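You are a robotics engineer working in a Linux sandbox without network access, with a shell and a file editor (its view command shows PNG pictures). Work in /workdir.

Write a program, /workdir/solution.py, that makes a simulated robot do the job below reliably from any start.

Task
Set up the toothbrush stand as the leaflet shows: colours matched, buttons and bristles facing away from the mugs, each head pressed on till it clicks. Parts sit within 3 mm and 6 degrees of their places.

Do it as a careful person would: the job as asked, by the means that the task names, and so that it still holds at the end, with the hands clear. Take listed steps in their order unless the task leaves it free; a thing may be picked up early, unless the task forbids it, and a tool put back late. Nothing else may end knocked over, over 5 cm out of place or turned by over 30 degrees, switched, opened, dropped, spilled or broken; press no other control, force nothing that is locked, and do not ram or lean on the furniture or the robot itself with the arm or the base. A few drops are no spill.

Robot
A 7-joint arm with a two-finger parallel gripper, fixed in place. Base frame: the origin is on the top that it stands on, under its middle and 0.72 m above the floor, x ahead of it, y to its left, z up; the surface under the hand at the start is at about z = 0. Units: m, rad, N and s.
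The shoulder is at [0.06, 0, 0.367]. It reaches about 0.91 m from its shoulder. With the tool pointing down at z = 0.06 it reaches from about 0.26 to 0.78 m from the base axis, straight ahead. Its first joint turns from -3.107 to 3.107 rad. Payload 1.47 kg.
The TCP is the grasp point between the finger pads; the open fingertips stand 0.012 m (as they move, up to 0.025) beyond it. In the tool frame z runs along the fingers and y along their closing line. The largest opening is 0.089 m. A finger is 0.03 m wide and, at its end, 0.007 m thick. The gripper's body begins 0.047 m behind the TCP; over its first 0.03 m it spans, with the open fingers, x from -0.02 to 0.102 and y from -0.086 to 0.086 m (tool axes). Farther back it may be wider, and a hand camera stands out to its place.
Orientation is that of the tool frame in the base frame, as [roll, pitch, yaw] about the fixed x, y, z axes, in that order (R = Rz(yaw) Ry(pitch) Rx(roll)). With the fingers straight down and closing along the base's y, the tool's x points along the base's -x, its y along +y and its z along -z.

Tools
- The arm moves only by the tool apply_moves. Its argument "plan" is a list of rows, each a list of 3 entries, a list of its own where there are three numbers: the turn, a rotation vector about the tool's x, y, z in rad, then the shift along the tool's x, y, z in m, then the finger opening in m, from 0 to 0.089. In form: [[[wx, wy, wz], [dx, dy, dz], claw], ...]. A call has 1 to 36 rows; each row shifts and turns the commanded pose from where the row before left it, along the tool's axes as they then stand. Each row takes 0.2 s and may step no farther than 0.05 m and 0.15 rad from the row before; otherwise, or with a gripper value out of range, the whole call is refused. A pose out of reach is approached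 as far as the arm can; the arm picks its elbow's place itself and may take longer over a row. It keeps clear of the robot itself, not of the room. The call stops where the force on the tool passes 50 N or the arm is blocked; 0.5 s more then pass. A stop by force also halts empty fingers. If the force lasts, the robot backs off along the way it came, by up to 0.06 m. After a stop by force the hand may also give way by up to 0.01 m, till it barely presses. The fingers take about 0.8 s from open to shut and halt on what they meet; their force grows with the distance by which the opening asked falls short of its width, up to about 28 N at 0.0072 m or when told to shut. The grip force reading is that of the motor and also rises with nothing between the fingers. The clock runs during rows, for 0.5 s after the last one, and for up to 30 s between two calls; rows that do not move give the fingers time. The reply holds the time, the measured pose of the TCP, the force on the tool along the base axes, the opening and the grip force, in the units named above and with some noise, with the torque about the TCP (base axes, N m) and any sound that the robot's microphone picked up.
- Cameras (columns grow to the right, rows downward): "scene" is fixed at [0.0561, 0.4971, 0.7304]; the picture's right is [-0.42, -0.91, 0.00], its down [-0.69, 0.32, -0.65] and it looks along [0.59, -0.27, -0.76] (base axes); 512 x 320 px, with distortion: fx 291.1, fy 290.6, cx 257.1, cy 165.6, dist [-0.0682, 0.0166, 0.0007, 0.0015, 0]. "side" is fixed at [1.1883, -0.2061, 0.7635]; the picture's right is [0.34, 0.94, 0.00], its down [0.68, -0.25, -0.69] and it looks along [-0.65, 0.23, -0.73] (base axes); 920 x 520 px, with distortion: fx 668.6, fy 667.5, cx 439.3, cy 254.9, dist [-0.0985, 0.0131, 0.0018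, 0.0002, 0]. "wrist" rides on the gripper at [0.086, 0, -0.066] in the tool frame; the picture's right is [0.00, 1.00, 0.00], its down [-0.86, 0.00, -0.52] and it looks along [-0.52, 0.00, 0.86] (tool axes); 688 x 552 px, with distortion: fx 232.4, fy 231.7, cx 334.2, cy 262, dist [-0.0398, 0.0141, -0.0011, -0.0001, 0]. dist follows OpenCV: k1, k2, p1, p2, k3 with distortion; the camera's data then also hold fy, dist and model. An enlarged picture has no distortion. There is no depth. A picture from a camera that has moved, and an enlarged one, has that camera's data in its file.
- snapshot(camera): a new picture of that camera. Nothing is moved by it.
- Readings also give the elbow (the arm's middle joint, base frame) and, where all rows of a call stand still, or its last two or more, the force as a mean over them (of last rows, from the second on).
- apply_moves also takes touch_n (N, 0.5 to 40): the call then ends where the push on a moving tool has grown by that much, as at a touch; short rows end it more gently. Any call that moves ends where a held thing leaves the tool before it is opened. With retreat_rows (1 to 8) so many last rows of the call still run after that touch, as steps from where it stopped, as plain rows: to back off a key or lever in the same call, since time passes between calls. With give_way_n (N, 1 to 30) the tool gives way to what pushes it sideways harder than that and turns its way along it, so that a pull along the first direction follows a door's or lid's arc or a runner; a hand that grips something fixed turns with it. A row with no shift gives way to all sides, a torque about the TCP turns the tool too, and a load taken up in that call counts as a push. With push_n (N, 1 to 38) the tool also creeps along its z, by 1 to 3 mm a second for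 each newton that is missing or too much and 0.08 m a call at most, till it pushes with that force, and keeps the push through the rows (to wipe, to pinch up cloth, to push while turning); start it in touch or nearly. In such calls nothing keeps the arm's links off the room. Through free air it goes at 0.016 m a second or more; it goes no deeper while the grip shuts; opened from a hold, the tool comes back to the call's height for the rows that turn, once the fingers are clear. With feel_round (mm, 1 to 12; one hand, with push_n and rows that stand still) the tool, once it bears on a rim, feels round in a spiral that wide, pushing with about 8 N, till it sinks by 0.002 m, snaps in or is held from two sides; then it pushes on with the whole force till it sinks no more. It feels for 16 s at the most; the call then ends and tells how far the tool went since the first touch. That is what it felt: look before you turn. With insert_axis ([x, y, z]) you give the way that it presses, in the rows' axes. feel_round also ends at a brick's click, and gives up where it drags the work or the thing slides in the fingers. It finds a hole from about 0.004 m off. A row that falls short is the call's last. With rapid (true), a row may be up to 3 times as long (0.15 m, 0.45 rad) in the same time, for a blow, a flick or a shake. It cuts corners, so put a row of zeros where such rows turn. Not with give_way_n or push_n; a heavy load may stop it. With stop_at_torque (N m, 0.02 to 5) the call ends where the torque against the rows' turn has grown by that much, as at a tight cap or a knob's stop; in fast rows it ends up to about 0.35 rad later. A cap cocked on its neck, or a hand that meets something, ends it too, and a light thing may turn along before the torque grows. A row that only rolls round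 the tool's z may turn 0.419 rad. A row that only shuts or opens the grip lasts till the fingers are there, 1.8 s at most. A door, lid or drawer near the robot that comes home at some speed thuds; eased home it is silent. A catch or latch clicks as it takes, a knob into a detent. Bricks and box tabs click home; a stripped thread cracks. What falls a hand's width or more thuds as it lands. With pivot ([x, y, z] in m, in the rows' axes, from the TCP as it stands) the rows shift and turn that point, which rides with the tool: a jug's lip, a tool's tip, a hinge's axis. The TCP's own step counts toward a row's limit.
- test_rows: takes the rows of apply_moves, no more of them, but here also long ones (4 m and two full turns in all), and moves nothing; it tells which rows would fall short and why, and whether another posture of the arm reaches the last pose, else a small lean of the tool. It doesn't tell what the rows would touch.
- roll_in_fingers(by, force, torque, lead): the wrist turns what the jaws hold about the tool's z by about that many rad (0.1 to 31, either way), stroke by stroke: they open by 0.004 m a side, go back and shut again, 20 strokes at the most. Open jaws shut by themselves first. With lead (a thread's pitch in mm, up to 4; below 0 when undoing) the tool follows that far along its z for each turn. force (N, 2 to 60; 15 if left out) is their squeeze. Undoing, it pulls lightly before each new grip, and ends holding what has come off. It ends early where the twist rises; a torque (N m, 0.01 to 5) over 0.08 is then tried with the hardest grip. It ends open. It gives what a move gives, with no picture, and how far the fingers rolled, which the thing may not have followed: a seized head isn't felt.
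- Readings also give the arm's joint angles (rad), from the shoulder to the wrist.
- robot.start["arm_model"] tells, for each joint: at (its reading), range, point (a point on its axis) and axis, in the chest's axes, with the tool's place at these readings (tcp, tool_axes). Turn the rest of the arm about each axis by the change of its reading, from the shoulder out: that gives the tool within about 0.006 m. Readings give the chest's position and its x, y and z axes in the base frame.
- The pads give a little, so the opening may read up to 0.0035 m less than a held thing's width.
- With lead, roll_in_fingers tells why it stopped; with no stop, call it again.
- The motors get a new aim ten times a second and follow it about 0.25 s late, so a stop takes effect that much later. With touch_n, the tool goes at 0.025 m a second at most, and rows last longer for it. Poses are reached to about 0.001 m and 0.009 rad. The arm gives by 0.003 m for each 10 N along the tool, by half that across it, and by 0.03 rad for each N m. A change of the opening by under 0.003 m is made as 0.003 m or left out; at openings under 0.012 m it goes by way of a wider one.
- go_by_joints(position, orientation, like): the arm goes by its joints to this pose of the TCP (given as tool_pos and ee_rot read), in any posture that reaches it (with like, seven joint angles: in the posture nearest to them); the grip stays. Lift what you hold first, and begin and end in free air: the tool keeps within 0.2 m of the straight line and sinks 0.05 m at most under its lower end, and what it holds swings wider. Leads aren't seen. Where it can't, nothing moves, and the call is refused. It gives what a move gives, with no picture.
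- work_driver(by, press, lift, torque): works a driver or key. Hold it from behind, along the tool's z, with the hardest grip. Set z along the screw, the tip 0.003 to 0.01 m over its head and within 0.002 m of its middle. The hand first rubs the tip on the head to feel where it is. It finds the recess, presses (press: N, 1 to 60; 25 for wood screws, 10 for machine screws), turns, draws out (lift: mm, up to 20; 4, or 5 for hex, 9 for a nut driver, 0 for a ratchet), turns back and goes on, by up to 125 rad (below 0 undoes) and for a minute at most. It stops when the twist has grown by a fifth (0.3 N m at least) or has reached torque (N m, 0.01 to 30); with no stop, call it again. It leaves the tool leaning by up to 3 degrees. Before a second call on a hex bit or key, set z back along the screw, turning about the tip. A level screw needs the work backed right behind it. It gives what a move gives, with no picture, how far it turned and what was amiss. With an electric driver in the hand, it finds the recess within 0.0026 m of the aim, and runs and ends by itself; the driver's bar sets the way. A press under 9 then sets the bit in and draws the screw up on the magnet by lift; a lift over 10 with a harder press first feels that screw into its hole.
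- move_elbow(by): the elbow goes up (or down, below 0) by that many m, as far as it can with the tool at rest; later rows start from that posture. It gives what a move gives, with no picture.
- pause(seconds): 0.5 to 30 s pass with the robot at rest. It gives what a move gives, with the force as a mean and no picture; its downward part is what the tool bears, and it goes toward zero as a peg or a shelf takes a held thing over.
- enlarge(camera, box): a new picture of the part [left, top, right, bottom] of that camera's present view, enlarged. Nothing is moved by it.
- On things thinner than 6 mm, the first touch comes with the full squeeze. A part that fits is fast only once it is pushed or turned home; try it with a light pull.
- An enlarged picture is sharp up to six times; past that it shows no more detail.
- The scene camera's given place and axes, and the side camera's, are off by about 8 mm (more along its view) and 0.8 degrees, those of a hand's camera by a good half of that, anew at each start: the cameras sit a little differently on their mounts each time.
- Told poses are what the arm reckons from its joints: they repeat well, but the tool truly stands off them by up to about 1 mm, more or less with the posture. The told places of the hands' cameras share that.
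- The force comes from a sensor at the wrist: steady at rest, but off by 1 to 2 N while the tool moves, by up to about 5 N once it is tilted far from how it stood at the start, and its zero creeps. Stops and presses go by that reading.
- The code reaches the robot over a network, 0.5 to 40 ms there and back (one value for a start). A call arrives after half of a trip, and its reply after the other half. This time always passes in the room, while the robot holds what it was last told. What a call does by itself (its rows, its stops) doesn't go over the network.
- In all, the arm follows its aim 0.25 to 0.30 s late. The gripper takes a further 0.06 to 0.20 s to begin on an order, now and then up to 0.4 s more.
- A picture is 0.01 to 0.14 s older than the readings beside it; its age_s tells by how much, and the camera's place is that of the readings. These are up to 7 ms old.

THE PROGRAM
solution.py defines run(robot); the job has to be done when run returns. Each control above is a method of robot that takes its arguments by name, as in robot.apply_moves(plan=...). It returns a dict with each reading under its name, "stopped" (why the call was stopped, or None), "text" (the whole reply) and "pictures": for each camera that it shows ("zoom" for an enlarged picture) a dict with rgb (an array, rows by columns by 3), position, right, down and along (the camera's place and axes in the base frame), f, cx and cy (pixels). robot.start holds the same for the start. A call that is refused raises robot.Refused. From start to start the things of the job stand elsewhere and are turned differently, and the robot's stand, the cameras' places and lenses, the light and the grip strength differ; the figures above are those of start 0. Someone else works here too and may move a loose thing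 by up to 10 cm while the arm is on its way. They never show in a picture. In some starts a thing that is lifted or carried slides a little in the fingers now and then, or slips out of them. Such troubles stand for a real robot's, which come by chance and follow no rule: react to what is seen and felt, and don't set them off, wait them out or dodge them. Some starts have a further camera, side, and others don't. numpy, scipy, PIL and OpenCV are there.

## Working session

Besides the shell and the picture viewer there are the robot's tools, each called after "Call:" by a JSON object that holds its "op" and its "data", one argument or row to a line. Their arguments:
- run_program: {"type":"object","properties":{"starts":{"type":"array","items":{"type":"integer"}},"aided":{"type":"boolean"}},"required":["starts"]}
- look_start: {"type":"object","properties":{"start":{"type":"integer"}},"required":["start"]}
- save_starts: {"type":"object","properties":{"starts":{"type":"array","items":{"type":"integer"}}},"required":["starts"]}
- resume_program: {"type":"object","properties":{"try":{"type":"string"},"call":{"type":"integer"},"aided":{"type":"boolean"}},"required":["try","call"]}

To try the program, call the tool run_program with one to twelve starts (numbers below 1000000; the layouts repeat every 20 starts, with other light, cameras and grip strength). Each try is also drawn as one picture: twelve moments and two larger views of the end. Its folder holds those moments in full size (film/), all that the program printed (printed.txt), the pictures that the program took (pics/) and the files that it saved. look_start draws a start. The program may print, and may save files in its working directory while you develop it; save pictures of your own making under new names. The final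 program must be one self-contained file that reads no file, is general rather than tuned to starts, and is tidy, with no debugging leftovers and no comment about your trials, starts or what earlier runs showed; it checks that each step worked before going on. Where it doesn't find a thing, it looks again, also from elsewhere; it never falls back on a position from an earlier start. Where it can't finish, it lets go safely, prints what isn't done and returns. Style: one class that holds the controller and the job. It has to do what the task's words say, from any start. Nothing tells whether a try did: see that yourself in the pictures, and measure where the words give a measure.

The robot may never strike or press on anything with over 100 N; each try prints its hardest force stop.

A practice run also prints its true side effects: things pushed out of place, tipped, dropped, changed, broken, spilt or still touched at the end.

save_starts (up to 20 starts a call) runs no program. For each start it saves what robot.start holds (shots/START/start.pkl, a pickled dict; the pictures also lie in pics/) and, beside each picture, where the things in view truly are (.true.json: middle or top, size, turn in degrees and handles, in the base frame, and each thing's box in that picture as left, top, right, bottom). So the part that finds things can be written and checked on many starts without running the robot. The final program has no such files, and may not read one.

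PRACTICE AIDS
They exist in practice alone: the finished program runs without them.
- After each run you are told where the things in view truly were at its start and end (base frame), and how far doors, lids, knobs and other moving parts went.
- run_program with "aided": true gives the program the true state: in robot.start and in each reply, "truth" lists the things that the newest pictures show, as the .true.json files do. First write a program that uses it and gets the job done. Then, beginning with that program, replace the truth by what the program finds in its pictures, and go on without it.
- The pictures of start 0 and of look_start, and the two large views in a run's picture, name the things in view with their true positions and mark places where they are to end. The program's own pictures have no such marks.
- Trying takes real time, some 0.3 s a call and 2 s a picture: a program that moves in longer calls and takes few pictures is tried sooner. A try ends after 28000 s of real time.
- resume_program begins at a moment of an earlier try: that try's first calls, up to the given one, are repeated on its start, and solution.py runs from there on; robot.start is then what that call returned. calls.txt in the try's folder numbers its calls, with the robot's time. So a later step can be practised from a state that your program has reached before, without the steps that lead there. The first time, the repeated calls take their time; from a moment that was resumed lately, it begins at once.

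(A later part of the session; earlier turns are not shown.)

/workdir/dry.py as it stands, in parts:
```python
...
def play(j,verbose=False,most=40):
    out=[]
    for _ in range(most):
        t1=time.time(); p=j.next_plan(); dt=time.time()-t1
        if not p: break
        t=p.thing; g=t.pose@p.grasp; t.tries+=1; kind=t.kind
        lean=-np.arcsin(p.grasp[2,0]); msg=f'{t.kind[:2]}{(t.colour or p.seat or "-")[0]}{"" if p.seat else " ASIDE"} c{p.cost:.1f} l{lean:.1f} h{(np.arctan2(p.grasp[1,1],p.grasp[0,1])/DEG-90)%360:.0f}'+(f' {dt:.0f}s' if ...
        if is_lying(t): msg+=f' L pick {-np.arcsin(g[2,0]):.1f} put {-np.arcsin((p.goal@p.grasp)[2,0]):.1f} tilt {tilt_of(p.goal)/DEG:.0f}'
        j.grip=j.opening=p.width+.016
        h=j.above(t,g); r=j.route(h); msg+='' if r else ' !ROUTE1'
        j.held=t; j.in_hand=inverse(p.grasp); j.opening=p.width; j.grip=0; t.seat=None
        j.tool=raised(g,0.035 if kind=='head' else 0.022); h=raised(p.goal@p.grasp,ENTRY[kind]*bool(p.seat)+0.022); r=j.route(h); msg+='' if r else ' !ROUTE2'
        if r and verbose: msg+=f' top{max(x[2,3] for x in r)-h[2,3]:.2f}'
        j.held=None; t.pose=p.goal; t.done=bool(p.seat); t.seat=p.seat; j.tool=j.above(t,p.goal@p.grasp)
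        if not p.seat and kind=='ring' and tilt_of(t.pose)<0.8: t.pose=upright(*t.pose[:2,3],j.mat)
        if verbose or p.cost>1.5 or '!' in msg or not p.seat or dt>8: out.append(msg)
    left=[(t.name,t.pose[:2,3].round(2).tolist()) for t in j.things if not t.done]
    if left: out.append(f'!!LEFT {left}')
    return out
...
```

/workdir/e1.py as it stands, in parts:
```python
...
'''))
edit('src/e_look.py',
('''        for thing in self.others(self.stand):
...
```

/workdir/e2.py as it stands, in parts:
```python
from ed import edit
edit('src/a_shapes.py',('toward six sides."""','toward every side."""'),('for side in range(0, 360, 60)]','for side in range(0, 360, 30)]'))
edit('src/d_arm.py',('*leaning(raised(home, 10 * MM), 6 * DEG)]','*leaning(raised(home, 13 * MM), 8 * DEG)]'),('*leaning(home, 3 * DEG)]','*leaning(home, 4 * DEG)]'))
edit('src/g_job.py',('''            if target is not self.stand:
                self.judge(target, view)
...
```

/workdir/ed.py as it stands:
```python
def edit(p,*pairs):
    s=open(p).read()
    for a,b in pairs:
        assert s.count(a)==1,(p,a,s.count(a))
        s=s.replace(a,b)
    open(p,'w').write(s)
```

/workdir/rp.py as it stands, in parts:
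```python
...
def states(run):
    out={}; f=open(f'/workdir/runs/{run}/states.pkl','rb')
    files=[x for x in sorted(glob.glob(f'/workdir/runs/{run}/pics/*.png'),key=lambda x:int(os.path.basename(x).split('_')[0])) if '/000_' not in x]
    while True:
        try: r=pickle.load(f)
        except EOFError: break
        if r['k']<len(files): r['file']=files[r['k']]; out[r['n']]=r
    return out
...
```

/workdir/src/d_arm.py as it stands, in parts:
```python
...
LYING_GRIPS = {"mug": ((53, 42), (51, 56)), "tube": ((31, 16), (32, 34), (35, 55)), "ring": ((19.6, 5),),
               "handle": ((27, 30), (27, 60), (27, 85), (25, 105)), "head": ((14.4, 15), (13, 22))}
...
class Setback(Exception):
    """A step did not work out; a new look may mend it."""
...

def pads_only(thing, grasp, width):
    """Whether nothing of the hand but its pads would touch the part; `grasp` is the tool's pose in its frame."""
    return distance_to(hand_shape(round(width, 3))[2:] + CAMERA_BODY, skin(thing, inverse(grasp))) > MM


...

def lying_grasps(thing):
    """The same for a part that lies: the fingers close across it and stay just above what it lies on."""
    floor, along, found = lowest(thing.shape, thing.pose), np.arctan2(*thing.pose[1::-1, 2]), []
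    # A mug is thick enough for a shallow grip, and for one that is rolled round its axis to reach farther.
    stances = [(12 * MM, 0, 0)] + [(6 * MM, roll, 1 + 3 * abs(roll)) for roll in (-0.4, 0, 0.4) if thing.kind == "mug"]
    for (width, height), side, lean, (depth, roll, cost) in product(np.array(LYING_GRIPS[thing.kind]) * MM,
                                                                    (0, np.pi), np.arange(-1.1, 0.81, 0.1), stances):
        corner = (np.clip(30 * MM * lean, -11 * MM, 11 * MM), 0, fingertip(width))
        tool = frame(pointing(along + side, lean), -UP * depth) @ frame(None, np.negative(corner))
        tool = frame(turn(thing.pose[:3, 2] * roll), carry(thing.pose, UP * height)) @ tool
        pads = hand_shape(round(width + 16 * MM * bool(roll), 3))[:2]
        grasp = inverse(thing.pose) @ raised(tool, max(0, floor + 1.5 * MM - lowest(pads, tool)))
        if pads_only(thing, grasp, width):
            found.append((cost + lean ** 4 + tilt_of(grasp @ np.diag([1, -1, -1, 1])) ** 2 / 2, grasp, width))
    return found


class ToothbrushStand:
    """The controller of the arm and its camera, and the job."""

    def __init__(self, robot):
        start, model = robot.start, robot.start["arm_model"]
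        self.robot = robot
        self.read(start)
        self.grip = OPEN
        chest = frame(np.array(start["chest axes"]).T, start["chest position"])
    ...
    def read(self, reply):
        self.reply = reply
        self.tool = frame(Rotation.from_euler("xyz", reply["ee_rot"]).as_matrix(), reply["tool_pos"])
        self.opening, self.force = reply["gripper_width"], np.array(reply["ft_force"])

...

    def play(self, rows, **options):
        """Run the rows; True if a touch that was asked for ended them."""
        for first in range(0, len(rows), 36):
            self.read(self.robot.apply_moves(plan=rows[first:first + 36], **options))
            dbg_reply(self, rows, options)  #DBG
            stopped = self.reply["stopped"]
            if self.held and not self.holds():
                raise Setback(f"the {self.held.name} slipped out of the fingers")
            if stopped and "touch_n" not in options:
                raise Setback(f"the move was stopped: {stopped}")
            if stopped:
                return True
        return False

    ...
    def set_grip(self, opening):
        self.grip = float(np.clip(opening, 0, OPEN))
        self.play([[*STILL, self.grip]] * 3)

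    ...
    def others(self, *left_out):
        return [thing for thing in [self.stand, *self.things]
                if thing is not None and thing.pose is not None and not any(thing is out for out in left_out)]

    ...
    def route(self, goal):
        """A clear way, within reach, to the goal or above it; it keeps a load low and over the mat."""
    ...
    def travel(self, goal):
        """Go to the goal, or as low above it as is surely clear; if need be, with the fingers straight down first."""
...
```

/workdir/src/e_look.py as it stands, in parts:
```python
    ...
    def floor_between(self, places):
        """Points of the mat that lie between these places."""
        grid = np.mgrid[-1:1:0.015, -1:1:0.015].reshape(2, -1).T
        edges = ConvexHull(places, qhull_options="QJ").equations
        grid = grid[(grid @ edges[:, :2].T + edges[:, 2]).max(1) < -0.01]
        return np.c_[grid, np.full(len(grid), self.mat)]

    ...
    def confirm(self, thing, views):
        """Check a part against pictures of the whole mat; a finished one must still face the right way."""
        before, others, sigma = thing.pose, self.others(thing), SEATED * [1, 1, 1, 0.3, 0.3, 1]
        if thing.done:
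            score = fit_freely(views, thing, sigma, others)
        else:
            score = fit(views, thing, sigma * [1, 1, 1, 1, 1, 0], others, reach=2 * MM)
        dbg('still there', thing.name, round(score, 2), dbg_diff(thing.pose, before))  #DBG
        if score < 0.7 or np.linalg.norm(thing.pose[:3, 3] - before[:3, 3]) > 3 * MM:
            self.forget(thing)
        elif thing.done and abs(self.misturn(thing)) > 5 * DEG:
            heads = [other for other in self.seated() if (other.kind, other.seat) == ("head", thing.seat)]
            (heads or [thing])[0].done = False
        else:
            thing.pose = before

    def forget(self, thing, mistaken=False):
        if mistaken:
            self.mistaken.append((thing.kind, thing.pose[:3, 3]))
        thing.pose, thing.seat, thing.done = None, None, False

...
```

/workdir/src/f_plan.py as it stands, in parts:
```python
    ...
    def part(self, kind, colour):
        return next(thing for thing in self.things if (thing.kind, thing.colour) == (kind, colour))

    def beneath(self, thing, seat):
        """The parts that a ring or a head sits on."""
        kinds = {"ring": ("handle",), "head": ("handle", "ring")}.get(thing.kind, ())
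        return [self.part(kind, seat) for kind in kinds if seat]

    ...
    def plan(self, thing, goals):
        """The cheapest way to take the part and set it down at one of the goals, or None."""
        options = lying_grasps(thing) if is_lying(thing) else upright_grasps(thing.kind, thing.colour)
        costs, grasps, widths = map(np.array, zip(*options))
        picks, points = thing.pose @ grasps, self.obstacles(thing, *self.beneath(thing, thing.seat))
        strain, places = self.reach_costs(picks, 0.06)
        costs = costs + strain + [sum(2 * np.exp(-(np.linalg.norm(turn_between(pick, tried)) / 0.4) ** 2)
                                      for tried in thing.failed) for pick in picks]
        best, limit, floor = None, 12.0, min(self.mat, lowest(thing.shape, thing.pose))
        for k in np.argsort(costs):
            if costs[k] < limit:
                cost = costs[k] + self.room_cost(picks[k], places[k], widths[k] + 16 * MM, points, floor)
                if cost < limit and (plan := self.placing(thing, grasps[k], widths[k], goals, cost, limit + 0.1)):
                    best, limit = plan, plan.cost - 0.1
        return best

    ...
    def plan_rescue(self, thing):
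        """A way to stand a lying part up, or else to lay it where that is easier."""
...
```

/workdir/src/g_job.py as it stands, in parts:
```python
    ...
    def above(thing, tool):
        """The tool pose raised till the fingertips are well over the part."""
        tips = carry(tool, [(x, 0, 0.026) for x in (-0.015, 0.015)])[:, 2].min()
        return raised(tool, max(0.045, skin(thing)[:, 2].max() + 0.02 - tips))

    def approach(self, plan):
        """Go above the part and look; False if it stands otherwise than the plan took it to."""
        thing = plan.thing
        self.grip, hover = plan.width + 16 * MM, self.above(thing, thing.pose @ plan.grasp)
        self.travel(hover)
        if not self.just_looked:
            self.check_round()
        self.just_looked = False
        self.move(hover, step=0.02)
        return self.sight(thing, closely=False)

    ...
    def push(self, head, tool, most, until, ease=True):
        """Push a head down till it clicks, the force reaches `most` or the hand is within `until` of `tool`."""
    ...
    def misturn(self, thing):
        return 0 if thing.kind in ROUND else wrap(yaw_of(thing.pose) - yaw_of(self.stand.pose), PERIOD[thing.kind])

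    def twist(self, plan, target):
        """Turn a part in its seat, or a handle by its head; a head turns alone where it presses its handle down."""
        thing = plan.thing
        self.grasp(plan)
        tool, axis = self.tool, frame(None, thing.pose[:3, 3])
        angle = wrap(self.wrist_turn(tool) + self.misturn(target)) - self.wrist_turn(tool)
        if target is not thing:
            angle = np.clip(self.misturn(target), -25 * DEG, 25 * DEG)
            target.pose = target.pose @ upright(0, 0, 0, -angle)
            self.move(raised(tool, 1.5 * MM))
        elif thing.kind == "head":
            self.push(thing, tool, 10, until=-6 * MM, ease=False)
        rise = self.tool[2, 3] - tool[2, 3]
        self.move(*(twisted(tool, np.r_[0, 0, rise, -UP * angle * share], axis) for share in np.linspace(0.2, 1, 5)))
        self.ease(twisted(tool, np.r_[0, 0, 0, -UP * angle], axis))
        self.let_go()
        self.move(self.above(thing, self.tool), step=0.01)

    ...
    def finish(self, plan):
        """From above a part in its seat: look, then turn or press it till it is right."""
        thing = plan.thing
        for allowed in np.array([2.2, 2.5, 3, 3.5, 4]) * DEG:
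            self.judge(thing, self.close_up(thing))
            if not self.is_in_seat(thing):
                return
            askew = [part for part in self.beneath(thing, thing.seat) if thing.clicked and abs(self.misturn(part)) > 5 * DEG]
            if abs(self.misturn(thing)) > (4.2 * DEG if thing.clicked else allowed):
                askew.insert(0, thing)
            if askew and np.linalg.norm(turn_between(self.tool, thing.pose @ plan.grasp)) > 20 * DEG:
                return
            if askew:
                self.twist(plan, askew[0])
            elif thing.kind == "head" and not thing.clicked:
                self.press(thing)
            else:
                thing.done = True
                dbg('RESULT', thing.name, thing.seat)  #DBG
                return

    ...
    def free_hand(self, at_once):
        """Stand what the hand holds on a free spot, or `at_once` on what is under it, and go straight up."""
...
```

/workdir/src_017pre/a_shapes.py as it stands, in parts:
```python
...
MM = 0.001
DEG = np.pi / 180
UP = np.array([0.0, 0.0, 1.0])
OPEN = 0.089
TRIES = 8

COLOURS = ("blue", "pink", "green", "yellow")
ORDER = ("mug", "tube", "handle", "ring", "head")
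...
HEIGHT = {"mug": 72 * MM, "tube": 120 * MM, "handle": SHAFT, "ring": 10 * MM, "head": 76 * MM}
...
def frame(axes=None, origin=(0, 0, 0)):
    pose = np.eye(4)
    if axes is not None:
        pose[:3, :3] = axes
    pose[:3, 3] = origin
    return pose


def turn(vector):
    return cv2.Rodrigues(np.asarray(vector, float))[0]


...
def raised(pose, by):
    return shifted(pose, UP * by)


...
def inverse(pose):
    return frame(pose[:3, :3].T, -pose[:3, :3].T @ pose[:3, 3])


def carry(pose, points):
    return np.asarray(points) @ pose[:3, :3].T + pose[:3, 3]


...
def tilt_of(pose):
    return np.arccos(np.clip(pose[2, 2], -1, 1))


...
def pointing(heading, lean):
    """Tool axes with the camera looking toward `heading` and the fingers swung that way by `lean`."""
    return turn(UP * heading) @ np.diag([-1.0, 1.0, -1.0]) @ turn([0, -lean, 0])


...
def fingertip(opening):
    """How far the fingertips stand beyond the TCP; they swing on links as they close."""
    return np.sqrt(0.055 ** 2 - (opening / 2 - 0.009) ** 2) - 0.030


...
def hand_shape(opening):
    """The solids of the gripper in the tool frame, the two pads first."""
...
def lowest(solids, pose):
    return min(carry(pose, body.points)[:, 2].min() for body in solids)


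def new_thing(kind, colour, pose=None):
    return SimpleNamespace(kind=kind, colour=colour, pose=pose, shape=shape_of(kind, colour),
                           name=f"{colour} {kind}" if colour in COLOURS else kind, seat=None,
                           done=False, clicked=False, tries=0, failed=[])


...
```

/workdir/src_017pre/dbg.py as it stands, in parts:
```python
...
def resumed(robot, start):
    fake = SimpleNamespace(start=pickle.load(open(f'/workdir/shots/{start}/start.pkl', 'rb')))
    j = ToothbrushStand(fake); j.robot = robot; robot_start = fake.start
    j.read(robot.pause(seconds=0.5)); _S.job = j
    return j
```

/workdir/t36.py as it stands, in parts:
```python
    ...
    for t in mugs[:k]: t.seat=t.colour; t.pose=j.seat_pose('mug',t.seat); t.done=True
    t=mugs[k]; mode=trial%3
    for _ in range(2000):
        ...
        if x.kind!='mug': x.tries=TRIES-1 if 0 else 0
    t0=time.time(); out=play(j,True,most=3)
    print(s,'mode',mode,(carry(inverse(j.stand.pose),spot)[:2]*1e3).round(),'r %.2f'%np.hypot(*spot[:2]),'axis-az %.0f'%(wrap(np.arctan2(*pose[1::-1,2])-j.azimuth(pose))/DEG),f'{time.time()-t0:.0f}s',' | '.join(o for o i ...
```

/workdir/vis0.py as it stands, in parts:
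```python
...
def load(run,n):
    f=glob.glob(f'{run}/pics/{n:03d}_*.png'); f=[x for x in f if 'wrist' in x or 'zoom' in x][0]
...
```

```bash
cd /workdir && python - <<'E'
from ed import edit
s=open('src/d_arm.py').read()
a=s.index('def lying_grasps'); b=s.index('class ToothbrushStand')
s=s[:a]+'''def lying_grasps(thing):
    """The same for a part that lies: the fingertips stay just above what it lies on."""
    floor, along, found = lowest(thing.shape, thing.pose), np.arctan2(*thing.pose[1::-1, 2]), []
    length = HEIGHT[thing.kind]
    stances = [(width, height, 0, 12 * MM, 0, 0) for width, height in np.array(LYING_GRIPS[thing.kind]) * MM]
    if thing.kind == "mug":
        # A shallow grip keeps off the stand's plate, and one that is rolled round the axis reaches farther.
        stances += [(*stances[0][:3], 6 * MM, roll, 1 + 3 * abs(roll)) for roll in (-0.4, 0, 0.4)]
    if thing.kind in ("mug", "head"):
        stances.append((length, length / 2, np.pi / 2, 5 * MM, 0, 2))
    for (width, height, heading, depth, roll, cost), side, lean in product(stances, (0, np.pi),
                                                                           np.arange(-1.1, 0.81, 0.1)):
        corner = (np.clip(30 * MM * lean, -11 * MM, 11 * MM), 0, fingertip(width))
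        tool = frame(pointing(along + heading + side, lean), -UP * depth) @ frame(None, np.negative(corner))
        tool = frame(turn(thing.pose[:3, 2] * roll), carry(thing.pose, UP * height)) @ tool
        pads = hand_shape(round(opened(width) if roll else width, 3))[:2]
        grasp = inverse(thing.pose) @ raised(tool, max(0, floor + 1.5 * MM - lowest(pads, tool)))
        if pads_only(thing, grasp, width):
            found.append((cost + lean ** 4 + tilt_of(grasp @ np.diag([1, -1, -1, 1])) ** 2 / 2, grasp, width))
    return found


'''+s[b:]
s=s.replace('''def pads_only(''','''def opened(width):
    """The opening with which the fingers go down round a part."""
    return min(width + 16 * MM, OPEN)


def pads_only(''')
open('src/d_arm.py','w').write(s)
import re
for f in ('src/f_plan.py','src/g_job.py'):
    s=open(f).read()
    s=s.replace('plan.width + 16 * MM','opened(plan.width)').replace('widths[k] + 16 * MM','opened(widths[k])')
    open(f,'w').write(s)
edit('dry.py',
("""        j.grip=j.opening=p.width+.016
        h=j.above(t,g); r=j.route(h); msg+='' if r else ' !ROUTE1'""","""        j.grip=j.opening=opened(p.width)
        h=j.above(t,g); r=j.route(h); msg+='' if r else ' !ROUTE1'+detour(j,h)"""),
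("msg+='' if r else ' !ROUTE2'","msg+='' if r else ' !ROUTE2'+detour(j,h)"),
("def play(","""def detour(j,h):
    def follow(path):
        if path is None: raise Setback('x')
        j.tool=path[-1]
    j.follow=follow
    try: j.travel(h); return '(detour ok)'
    except Setback: return '(DETOUR FAILS)'
def play("""))
s=open('t36.py').read().replace("out=play(j,True,most=3)","out=play(j,True,most=3) if j.plan_rescue(t) or mode else ['NO PLAN']").replace("mode=trial%3","mode=int(sys.argv[3]) if len(sys.argv)>3 else trial%3")
open('t36.py','w').write(s)
E
grep -n "16 \* MM" src/*.py
(timeout 560 python t36.py 1 15 0 > d1.txt 2>&1 &) ; timeout 560 python t36.py 2 12 1 > d2.txt 2>&1; cat d1.txt d2.txt | cut -c1-260
```

```text
src/c_search.py:122:              (x - 16 * MM, 0, 18 * MM), (x + 16 * MM, 0, 18 * MM)] for x in ROW]
src/d_arm.py:43:    return min(width + 16 * MM, OPEN)
9 mode 0 [-365. -114.] r 0.89 axis-az -95 14s NO PLAN
4 mode 0 [-423.   57.] r 0.85 axis-az 84 33s mup ASIDE c4.6 l1.2 h247 13s L pick 0.3 put 0.3 tilt 93 top0.10 | mup ASIDE c0.7 l0.9 h270 L pick -0.7 put 0.9 tilt 0 top0.04 | mup c0.0 l-0.0 h345 top0.08
12 mode 0 [-467.   38.] r 0.94 axis-az 131 10s NO PLAN
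16 mode 0 [-383.  -74.] r 0.91 axis-az 92 10s NO PLAN
19 mode 0 [-426.  -99.] r 0.89 axis-az 23 17s NO PLAN
0 mode 0 [-439.  -29.] r 0.92 axis-az -76 9s NO PLAN
14 mode 0 [-390.  -15.] r 0.82 axis-az 33 20s muy ASIDE c2.5 l-1.0 h90 9s L pick -0.5 put -0.5 tilt 93 top0.00 | muy ASIDE c0.9 l-0.9 h90 L pick 0.7 put -0.9 tilt 0 top0.01 | muy c0.1 l0.1 h60 top0.09
14 mode 0 [-363.  -21.] r 0.80 axis-az -29 28s mub ASIDE c2.1 l-1.2 h90 11s L pick -0.3 put -0.3 tilt 93 top0.09 | mub ASIDE c1.1 l0.9 h270 L pick -0.7 put 0.9 tilt 0 top0.03 | mub c0.0 l-0.0 h285 top0.04
8 mode 0 [-385.    3.] r 0.81 axis-az -99 3s mug ASIDE c3.4 l-1.1 h113 L pick 0.5 put -1.1 tilt 0 top0.11 | muy c0.1 l0.1 h75 top0.06 | mug c0.1 l0.1 h150 top0.09
8 mode 0 [-412.  -35.] r 0.85 axis-az -48 25s mub ASIDE c4.4 l-1.2 h113 10s L pick -0.3 put -0.3 tilt 93 top0.10 | mub ASIDE c0.9 l0.9 h270 L pick -0.7 put 0.9 tilt 0 top0.06 | mub c0.0 l0.1 h345 top0.04
9 mode 0 [-376.   -2.] r 0.85 axis-az 29 27s mug ASIDE c4.4 l-0.9 h90 12s L pick -0.6 put -0.6 tilt 93 top0.09 | mug ASIDE c0.9 l0.9 h270 L pick -0.7 put 0.9 tilt 0 !ROUTE1(detour ok) top0.03 | muy c0.1 l0.1 h75 top0.04
6 mode 0 [-414.  -22.] r 0.85 axis-az -158 3s muy ASIDE c1.0 l-1.0 h90 L pick 0.6 put -1.0 tilt 0 !ROUTE2(detour ok) | muy c0.1 l0.1 h225 top0.09 | tuc c0.2 l-0.0 h0 top0.05
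1 mode 0 [-380.   21.] r 0.85 axis-az -143 6s mub ASIDE c1.7 l0.8 h270 L pick -0.8 put 0.8 tilt 0 top0.10 | mub c0.0 l-0.0 h345 top0.07 | mup c0.0 l-0.0 h60 top0.08
17 mode 0 [-382. -102.] r 0.93 axis-az -48 9s NO PLAN
4 mode 0 [-375.   69.] r 0.80 axis-az 106 2s muy ASIDE c3.3 l-1.0 h67 L pick 0.6 put -1.0 tilt 0 top0.02 | muy c0.1 l0.1 h240 top0.09 | tuc c0.1 l-0.1 h0 top0.06
16 mode 1 [-44. -52.] r 0.63 axis-az -46 37s mup ASIDE c3.3 l0.0 h0 16s L pick -0.1 put -0.1 tilt 93 top0.05 | mup ASIDE c0.9 l-1.0 h90 L pick 0.6 put -1.0 tilt 0 top0.01 | mup c0.0 l-0.0 h240 top0.08
9 mode 1 [ 52. 128.] r 0.41 axis-az -29 7s mub ASIDE c3.6 l-0.9 h113 L pick 0.6 put -0.9 tilt 0 top0.08 | mub c0.0 l-0.0 h285 top0.04 | mug c0.3 l-0.2 h135 top0.06
19 mode 1 [-122.  129.] r 0.52 axis-az 162 38s mub ASIDE c4.5 l1.2 h247 15s L pick 0.3 put 0.3 tilt 93 top0.09 | mub ASIDE c0.9 l0.9 h270 L pick -0.7 put 0.9 tilt 0 top0.04 | mub c0.0 l-0.0 h45 top0.04
4 mode 1 [ 40. -52.] r 0.54 axis-az 129 28s mug ASIDE c3.3 l-0.0 h180 12s L pick 0.1 put 0.1 tilt 93 top0.05 | mug ASIDE c0.9 l0.9 h270 L pick -0.7 put 0.9 tilt 0 top0.04 | muy c0.0 l0.1 h75 top0.04
14 mode 1 [ 74. 129.] r 0.35 axis-az 151 30s mup ASIDE c3.4 l-0.0 h180 13s L pick 0.3 put 0.3 tilt 93 top0.06 | mup ASIDE c1.3 l-1.0 h90 L pick 0.6 put -1.0 tilt 0 top0.07 | mup c0.0 l-0.0 h345 top0.08
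4 mode 1 [170. 128.] r 0.31 axis-az -62 3s mug ASIDE c3.4 l-1.1 h90 L pick 0.5 put -1.1 tilt 0 top0.08 | muy c0.0 l0.1 h75 top0.07 | mug c0.1 l-0.0 h285 top0.09
7 mode 1 [-80. -52.] r 0.62 axis-az 145 6s mup ASIDE c3.9 l-0.9 h113 L pick 0.6 put -0.9 tilt 0 top0.05 | mug c0.2 l-0.2 h255 top0.07 | mup c0.0 l-0.0 h345 top0.08
11 mode 1 [-38. 128.] r 0.43 axis-az -37 24s mug ASIDE c3.7 l0.0 h180 11s L pick -0.1 put -0.1 tilt 93 top0.11 | mug ASIDE c0.9 l-0.9 h90 L pick 0.7 put -0.9 tilt 0 top0.10 | muy c0.1 l0.1 h75 top0.04
4 mode 1 [ 82. 128.] r 0.37 axis-az 143 28s mup ASIDE c3.4 l-0.0 h180 12s L pick 0.3 put 0.3 tilt 93 top0.06 | mup ASIDE c0.8 l0.9 h270 L pick -0.7 put 0.9 tilt 0 top0.04 | mup c0.0 l-0.0 h345 top0.08
9 mode 1 [-75. -52.] r 0.62 axis-az -40 28s mub ASIDE c3.4 l-0.0 h180 12s L pick 0.1 put 0.1 tilt 93 top0.06 | mub ASIDE c0.9 l0.9 h270 L pick -0.7 put 0.9 tilt 0 top0.02 | mub c0.0 l-0.0 h345 top0.04
10 mode 1 [132. 128.] r 0.27 axis-az -44 3s mug ASIDE c4.1 l-0.8 h113 L pick 0.7 put -0.8 tilt 0 top0.08 | muy c0.1 l0.1 h75 top0.04 | mug c0.0 l0.1 h165 top0.09
9 mode 1 [ 25. 128.] r 0.43 axis-az -27 5s mup ASIDE c3.5 l-0.9 h113 L pick 0.6 put -0.9 tilt 0 top0.08 | mug c0.3 l-0.2 h135 top0.06 | mup c0.0 l-0.0 h285 top0.09
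```

```bash
cd /workdir && cat build.py x_drop.py; ls shots | tr '\n' ' '; tail -3 runs/016_start415/calls.txt | cut -c1-200; grep -v "  >\|cand" runs/016_start415/log.txt | tail -42 | cut -c1-150
```

```text
import sys,glob
final='final' in sys.argv
s=''.join(open(f).read() for f in sorted(glob.glob('/workdir/src/[a-z]_*.py')))
if final: s=''.join(l for l in s.splitlines(True) if '#DBG' not in l)
else:
    s+=open('/workdir/src/dbg.py').read()
    for a in sys.argv[1:]: s+='\n'+open(a).read()
open('/workdir/solution.py','w').write(s)
compile(s,'solution.py','exec')

# development only: let go of a part now and then while carrying it, to practise the recovery
KINDS = ORDER
class Dropper(ToothbrushStand):
    def __init__(self, robot):
        super().__init__(robot)
        self.rng = np.random.default_rng(int(abs(self.tool[0, 3] + self.lens.focal[0]) * 1e4))
        self.due = {k: int(self.rng.integers(1 if k == 'tube' else 4)) for k in KINDS}
    def read(self, reply):
        super().read(reply)
    def look(self, at=None):
        view = super().look(at)
        return view
    def follow(self, path):
        t = self.held
        if t and path is not None and t.kind in self.due and not is_lying(SimpleNamespace(pose=self.tool @ self.in_hand)):
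            self.due[t.kind] -= 1
            if self.due[t.kind] < 0:
                del self.due[t.kind]
                rows = self.rows_through([path[0], *path], 0.035)
                k = int(self.rng.integers(max(1, len(rows) - 1)))
                rows = rows[:k + 2]
                for r in rows[k:]: r[2] = min(OPEN, self.opening + 0.009)
                rows += [[*STILL, rows[-1][2]]] * 2
                for i in range(0, len(rows), 36): self.read(self.robot.apply_moves(plan=rows[i:i + 36]))
                dbg('DROP', t.name, show(self.tool @ self.in_hand))
                self.set_grip(0)
        super().follow(path)
    def look_over(self):
        super().look_over()
        r = self.robot.snapshot(camera='side' if 'side' in self.robot.start['pictures'] else 'scene'); _S.k += 1
        truth = r.get('truth') or []
        for t in (truth.get('things', []) if isinstance(truth, dict) else truth):
            if t.get('tilt', 0) > 5: dbg('truth', t['name'], t.get('centre'), t.get('yaw'), t.get('tilt'))
def run(robot):
    Dropper(robot).run()
0 1 10 1000 1001 1003 1004 1005 1006 1007 1008 1009 1010 1011 1012 1013 1014 1015 1016 1017 1018 1019 1020 1021 1022 1023 1024 1025 1026 1027 1028 1029 1030 1031 1032 1033 1034 1035 1036 1037 1038 1039 1040 1041 1042 1043 1044 1045 1046 1047 1048 1049 1050 1051 1052 1053 1054 1055 1056 1057 1058 1059 11 12 13 14 15 16 17 18 19 2 3 4 5 6 7 8 9 585 965.5 s enlarge
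586 969.1 s apply_moves
587 969.2 s snapshot
[892|c534] load head 0.94 0.94 (547.0,-156.1,168.3) yaw 134.9 tilt 0.1 change d[-0.1, -0.2, -0.5] r[0.0, -0.2, 0.1]
[895|c535] stroke [ 0.  -0.1  5.7] d[0.1, -0.2, 10.6] r[-0.1, -0.1, 0.2]
[896|c536] stroke [ 0.2 -0.2  2.9] d[-0.6, 0.3, 5.9] r[0.2, 0.2, -0.4]
[897|c537] stroke [0.3 0.  2.5] d[-0.6, 0.5, 5.6] r[-0.1, -0.1, 0.2]
[901|c540] placed head [1.43, 1.45, 1.39] (546.5,-155.7,163.7) yaw 131.7 tilt 2.0 d[-0.1, -0.0, 6.3] r[-0.8, 1.8, -3.0]
[908|c543] sight head 1.04 (546.5,-155.7,163.8) yaw 131.7 tilt 1.5 d[-0.0, 0.0, 0.2] r[-0.0, -0.5, 0.0]
[912|c546] stroke [0.  0.1 3.9] d[1.0, -0.2, -0.5] r[0.0, -0.1, -0.0]
[913|c547] stroke [-0.4  0.1  7.6] d[1.1, -0.2, -1.3] r[0.1, -0.3, -0.1]
[914|c548] stroke [-0.3  0.3 10. ] d[0.2, -0.1, -1.7] r[0.1, 0.0, 0.1]
[917|c550] stroke [ 0.2 -0.1  4.5] d[-1.0, 0.2, -2.0] r[0.2, 0.3, 0.1]
[918|c551] stroke [0.1 0.4 1.6] d[-1.8, -0.2, -1.4] r[-0.1, -0.2, -0.5]
[919|c552] stroke [0.1 0.2 0.7] d[-0.1, -0.1, -1.4] r[-0.0, -0.1, 0.0]
[923|c555] placed head [1.58, 1.54, 1.49] (545.8,-155.5,161.2) yaw 135.2 tilt 0.6 d[-0.7, 0.3, 3.8] r[-0.1, -0.6, 0.5]
[931|c559] stroke [-0.4 -0.4  4.7] d[0.3, 1.0, 5.0] r[-0.1, -0.1, 0.0]
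[932|c560] stroke [-0.6  0.1  7.4] d[1.0, -0.6, 4.8] r[-0.1, -0.2, 0.0]
[933|c561] stroke [-0.3  0.1  9.8] d[0.7, -0.0, 4.2] r[-0.1, -0.3, 0.0]
[935|c562] stroke [-0.2 -0.1 12.5] d[-0.2, -0.2, 3.4] r[-0.1, -0.3, 0.0]
[936|c563] stroke [-0.4  0.2 15.1] d[1.2, -0.7, 2.8] r[0.2, -0.1, 0.0]
[937|c564] stroke [ 0.2 -0.2 13. ] d[-0.7, 0.3, -0.8] r[-0.2, 0.2, 0.0]
[938|c565] stroke [ 0.5 -0.2  8.7] d[-1.0, 0.6, -0.6] r[0.1, 0.1, 0.0]
[940|c566] stroke [ 0.2 -0.1  3. ] d[-1.5, 0.5, -0.3] r[0.2, 0.5, 0.0]
[941|c567] stroke [-0.5  0.3  3.1] d[-0.2, -0.1, -0.6] r[-0.2, 0.1, 0.0]
[943|c570] placed head [1.59, 1.54, 1.51] (546.6,-155.1,157.1) yaw 134.2 tilt 0.3 d[-0.0, 0.6, -0.3] r[0.2, -0.2, -0.5]
[943|c570] RESULT head pink
[969|c586] stand 0.9761603936693709
[969|c586] still there blue mug 1.47 d[-0.4, 0.4, -0.8] r[-0.2, -0.0, -0.0]
[969|c586] still there pink mug 1.54 d[0.2, -0.2, -0.1] r[0.1, -0.1, -0.0]
[969|c586] still there green mug 1.49 d[-0.0, 0.8, -0.3] r[-0.3, -0.1, -0.0]
[969|c586] still there yellow mug 1.83 d[-0.8, 0.8, -0.1] r[-0.1, -0.2, 0.0]
[969|c586] still there blue handle 1.06 d[-0.5, 0.5, -0.7] r[-0.2, 0.1, 0.0]
[969|c586] still there pink handle 1.66 d[-0.6, 0.7, -0.1] r[-0.1, -0.1, -0.0]
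[969|c586] still there green handle 1.59 d[-0.5, -0.1, -0.0] r[-0.1, -0.1, 0.0]
[969|c586] still there yellow handle 1.59 d[0.1, 0.8, -0.0] r[-0.2, 0.0, -0.0]
[969|c586] still there blue ring 1.84 d[-1.7, 1.0, 0.4] r[-0.0, -0.0, 0.0]
[969|c586] still there pink ring 1.78 d[-1.1, 0.0, -0.9] r[-0.0, -0.1, 0.0]
[969|c586] still there green ring 1.78 d[-0.7, 0.5, 0.2] r[-0.0, 0.0, -0.0]
[969|c586] still there yellow ring 1.78 d[-0.7, 1.1, 0.1] r[-0.1, 0.0, -0.0]
[969|c586] still there tube 1.25 d[0.1, 0.6, 0.7] r[-0.1, -0.4, -0.0]
[969|c586] still there head 1.16 d[-0.4, 0.5, 0.3] r[0.1, 0.2, 0.0]
[969|c586] still there head 1.13 d[-0.4, 0.2, 0.5] r[-0.3, 0.3, 0.0]
[969|c586] still there head 1.46 d[-0.9, -0.4, 0.1] r[0.4, -0.2, -0.0]
[969|c586] still there head 1.15 d[-0.3, 0.7, 0.3] r[-0.2, 0.1, -0.0]
```

Call:
{"op": "save_starts", "data": {
  "starts": [413,415,411]
}}

```text
shots/413: start.pkl, pics/000_scene.true.json, pics/000_wrist.true.json, pics/000_side.true.json
shots/415: start.pkl, pics/000_scene.true.json, pics/000_wrist.true.json, pics/000_side.true.json
shots/411: start.pkl, pics/000_scene.true.json, pics/000_wrist.true.json, pics/000_side.true.json
```

```bash
cd /workdir && cat > x_resume.py <<'E'
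def load_state(robot, run, start, n, order=None):
    j = resumed(robot, start); recs = []
    with open(f'/workdir/runs/{run}/states.pkl', 'rb') as f:
        while True:
            try: recs.append(pickle.load(f))
            except EOFError: break
    import re
    order = tuple(re.findall(r'search (\w+) mug', open(f'/workdir/runs/{run}/log.txt').read())[:4])
    first = next(r for r in recs if r['things']); r = [r for r in recs if r['n'] <= n][-1]
    j.correction = r['cor']; j.stand = new_thing('stand', order, r['stand']); j.surveyed = first['stand']
    j.things = [new_thing(k, c, p) for k, c, p, s, d in first['things']]
    j.floor = j.floor_between(np.array([t.pose[:2, 3] for t in j.others()]))
    for t, (k, c, p, s, d) in zip(j.things, r['things']):
        t.pose, t.seat, t.done, t.clicked = p, s, d, d and k == 'head'
    j.clutter = next(r['clutter'] for r in recs if r['clutter'] is not None and len(r['clutter']))
    j.grip = j.opening
    return j
def finish_run(j):
    j.survey = lambda: None
    j.run()
E
cat > x_a.py <<'E'
def run(robot):
    j = load_state(robot, '016_start415', 415, 586)
    j.doubtful = True
    finish_run(j)
E
python build.py x_resume.py x_a.py; sed -n 48,58p runs/016_start413/calls.txt; grep -n "c5[0-4]\]" runs/016_start413/log.txt | cut -c1-200
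```

```text
48 100.5 s enlarge
49 101.5 s apply_moves
50 103.2 s apply_moves
51 104.8 s apply_moves
52 104.8 s enlarge
53 106.5 s apply_moves
54 108.3 s apply_moves
55 111.8 s pause
56 114.8 s apply_moves
57 119.6 s apply_moves
58 119.6 s snapshot
108:[105|c50]   > 5  [0.7111, -0.2835, 0.096] F [0.0, -0.1, -0.6] w 0.0516 27.8 q [-0.4, 1.1, -0.1, 1.1, 0.0, 0.9, 0.4] 
109:[105|c51] load green mug 1.75 1.75 (712.3,-283.8,30.1) yaw 0.0 tilt 0.5 change d[-0.5, -1.0, 0.0] r[0.3, -0.4, 0.0]
110:[106|c52]   > 24  [0.6993, -0.2568, 0.1886] F [-0.6, 0.0, -0.4] w 0.0 14.0 q [-0.3, 0.8, -0.1, 1.2, 0.0, 1.0, 0.5] stopped in row 6: the held thing left the tool; the commanded pose is now the mea
111:[106|c52] SETBACK the green mug slipped out of the fingers
112:[108|c53]   > 3  [0.6992, -0.2563, 0.1889] F [-0.1, 0.0, -0.1] w 0.0621 0.1 q [-0.3, 0.8, -0.1, 1.2, 0.0, 1.0, 0.5] 
113:[115|c54]   > 12  [0.6997, -0.2567, 0.2878] F [-0.1, 0.0, -0.4] w 0.0621 0.1 q [-0.3, 0.8, -0.1, 1.1, 0.0, 1.2, 0.5] 
```

Call:
{"op": "resume_program", "data": {
  "try": "runs/016_start415",
  "call": 587
}}

```text
start 415: the program ran to its end; ended at 1179 s after 137 calls; force stops 1, the hardest at 50 N; side effects: none; picture: runs/021_start415/film.png
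truly, at the start (base frame, m): blue tooth mug middle [0.649, -0.43, 0.044], turned 174.0 degrees; blue toothbrush handle middle [0.279, -0.032, 0.084], turned 140.0 degrees; blue marker ring middle [0.525, -0.044, 0.013], turned 55.0 degrees; pink tooth mug middle [0.587, -0.339, 0.044], turned 136.0 degrees; pink toothbrush handle middle [0.223, 0.025, 0.084], turned 152.0 degrees; pink marker ring middle [0.638, -0.104, 0.013], turned -104.0 degrees; green tooth mug middle [0.748, -0.096, 0.044], turned 129.0 degrees; green toothbrush handle middle [0.339, 0.028, 0.084], turned 149.0 degrees; green marker ring middle [0.654, -0.056, 0.013], turned 84.0 degrees; yellow tooth mug middle [0.654, -0.272, 0.044], turned 133.0 degrees; yellow toothbrush handle middle [0.283, 0.085, 0.084], turned 118.0 degrees; yellow marker ring middle [0.619, 0.006, 0.013], turned -138.0 degrees; stand-up toothpaste middle [0.574, 0.089, 0.068], turned 115.0 degrees; brush head middle [0.8, -0.245, 0.046], turned 156.0 degrees; brush head middle [0.758, -0.204, 0.046], turned 121.0 degrees; brush head middle [0.715, -0.161, 0.046], turned 149.0 degrees
truly, at the end (base frame, m): blue tooth mug middle [0.55, -0.248, 0.062], turned 129.0 degrees; blue toothbrush handle middle [0.596, -0.202, 0.101], turned 130.0 degrees; blue marker ring middle [0.596, -0.202, 0.153], turned 33.0 degrees; pink tooth mug middle [0.502, -0.199, 0.062], turned 150.0 degrees; pink toothbrush handle middle [0.547, -0.154, 0.101], turned 135.0 degrees; pink marker ring middle [0.547, -0.154, 0.153], turned -40.0 degrees; green tooth mug middle [0.451, -0.149, 0.062], turned -171.0 degrees; green toothbrush handle middle [0.498, -0.103, 0.101], turned 135.0 degrees; green marker ring middle [0.498, -0.103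, 0.153], turned 65.0 degrees; yellow tooth mug middle [0.401, -0.1, 0.062], turned 132.0 degrees; yellow toothbrush handle middle [0.448, -0.054, 0.101], turned 136.0 degrees; yellow marker ring middle [0.447, -0.054, 0.153], turned -93.0 degrees; stand-up toothpaste middle [0.365, -0.054, 0.086], turned 134.0 degrees; brush head middle [0.597, -0.201, 0.196], turned 139.0 degrees; brush head middle [0.449, -0.053, 0.196], turned 134.0 degrees; brush head middle [0.499, -0.102, 0.196], turned 136.0 degrees
The stand is set up.
```

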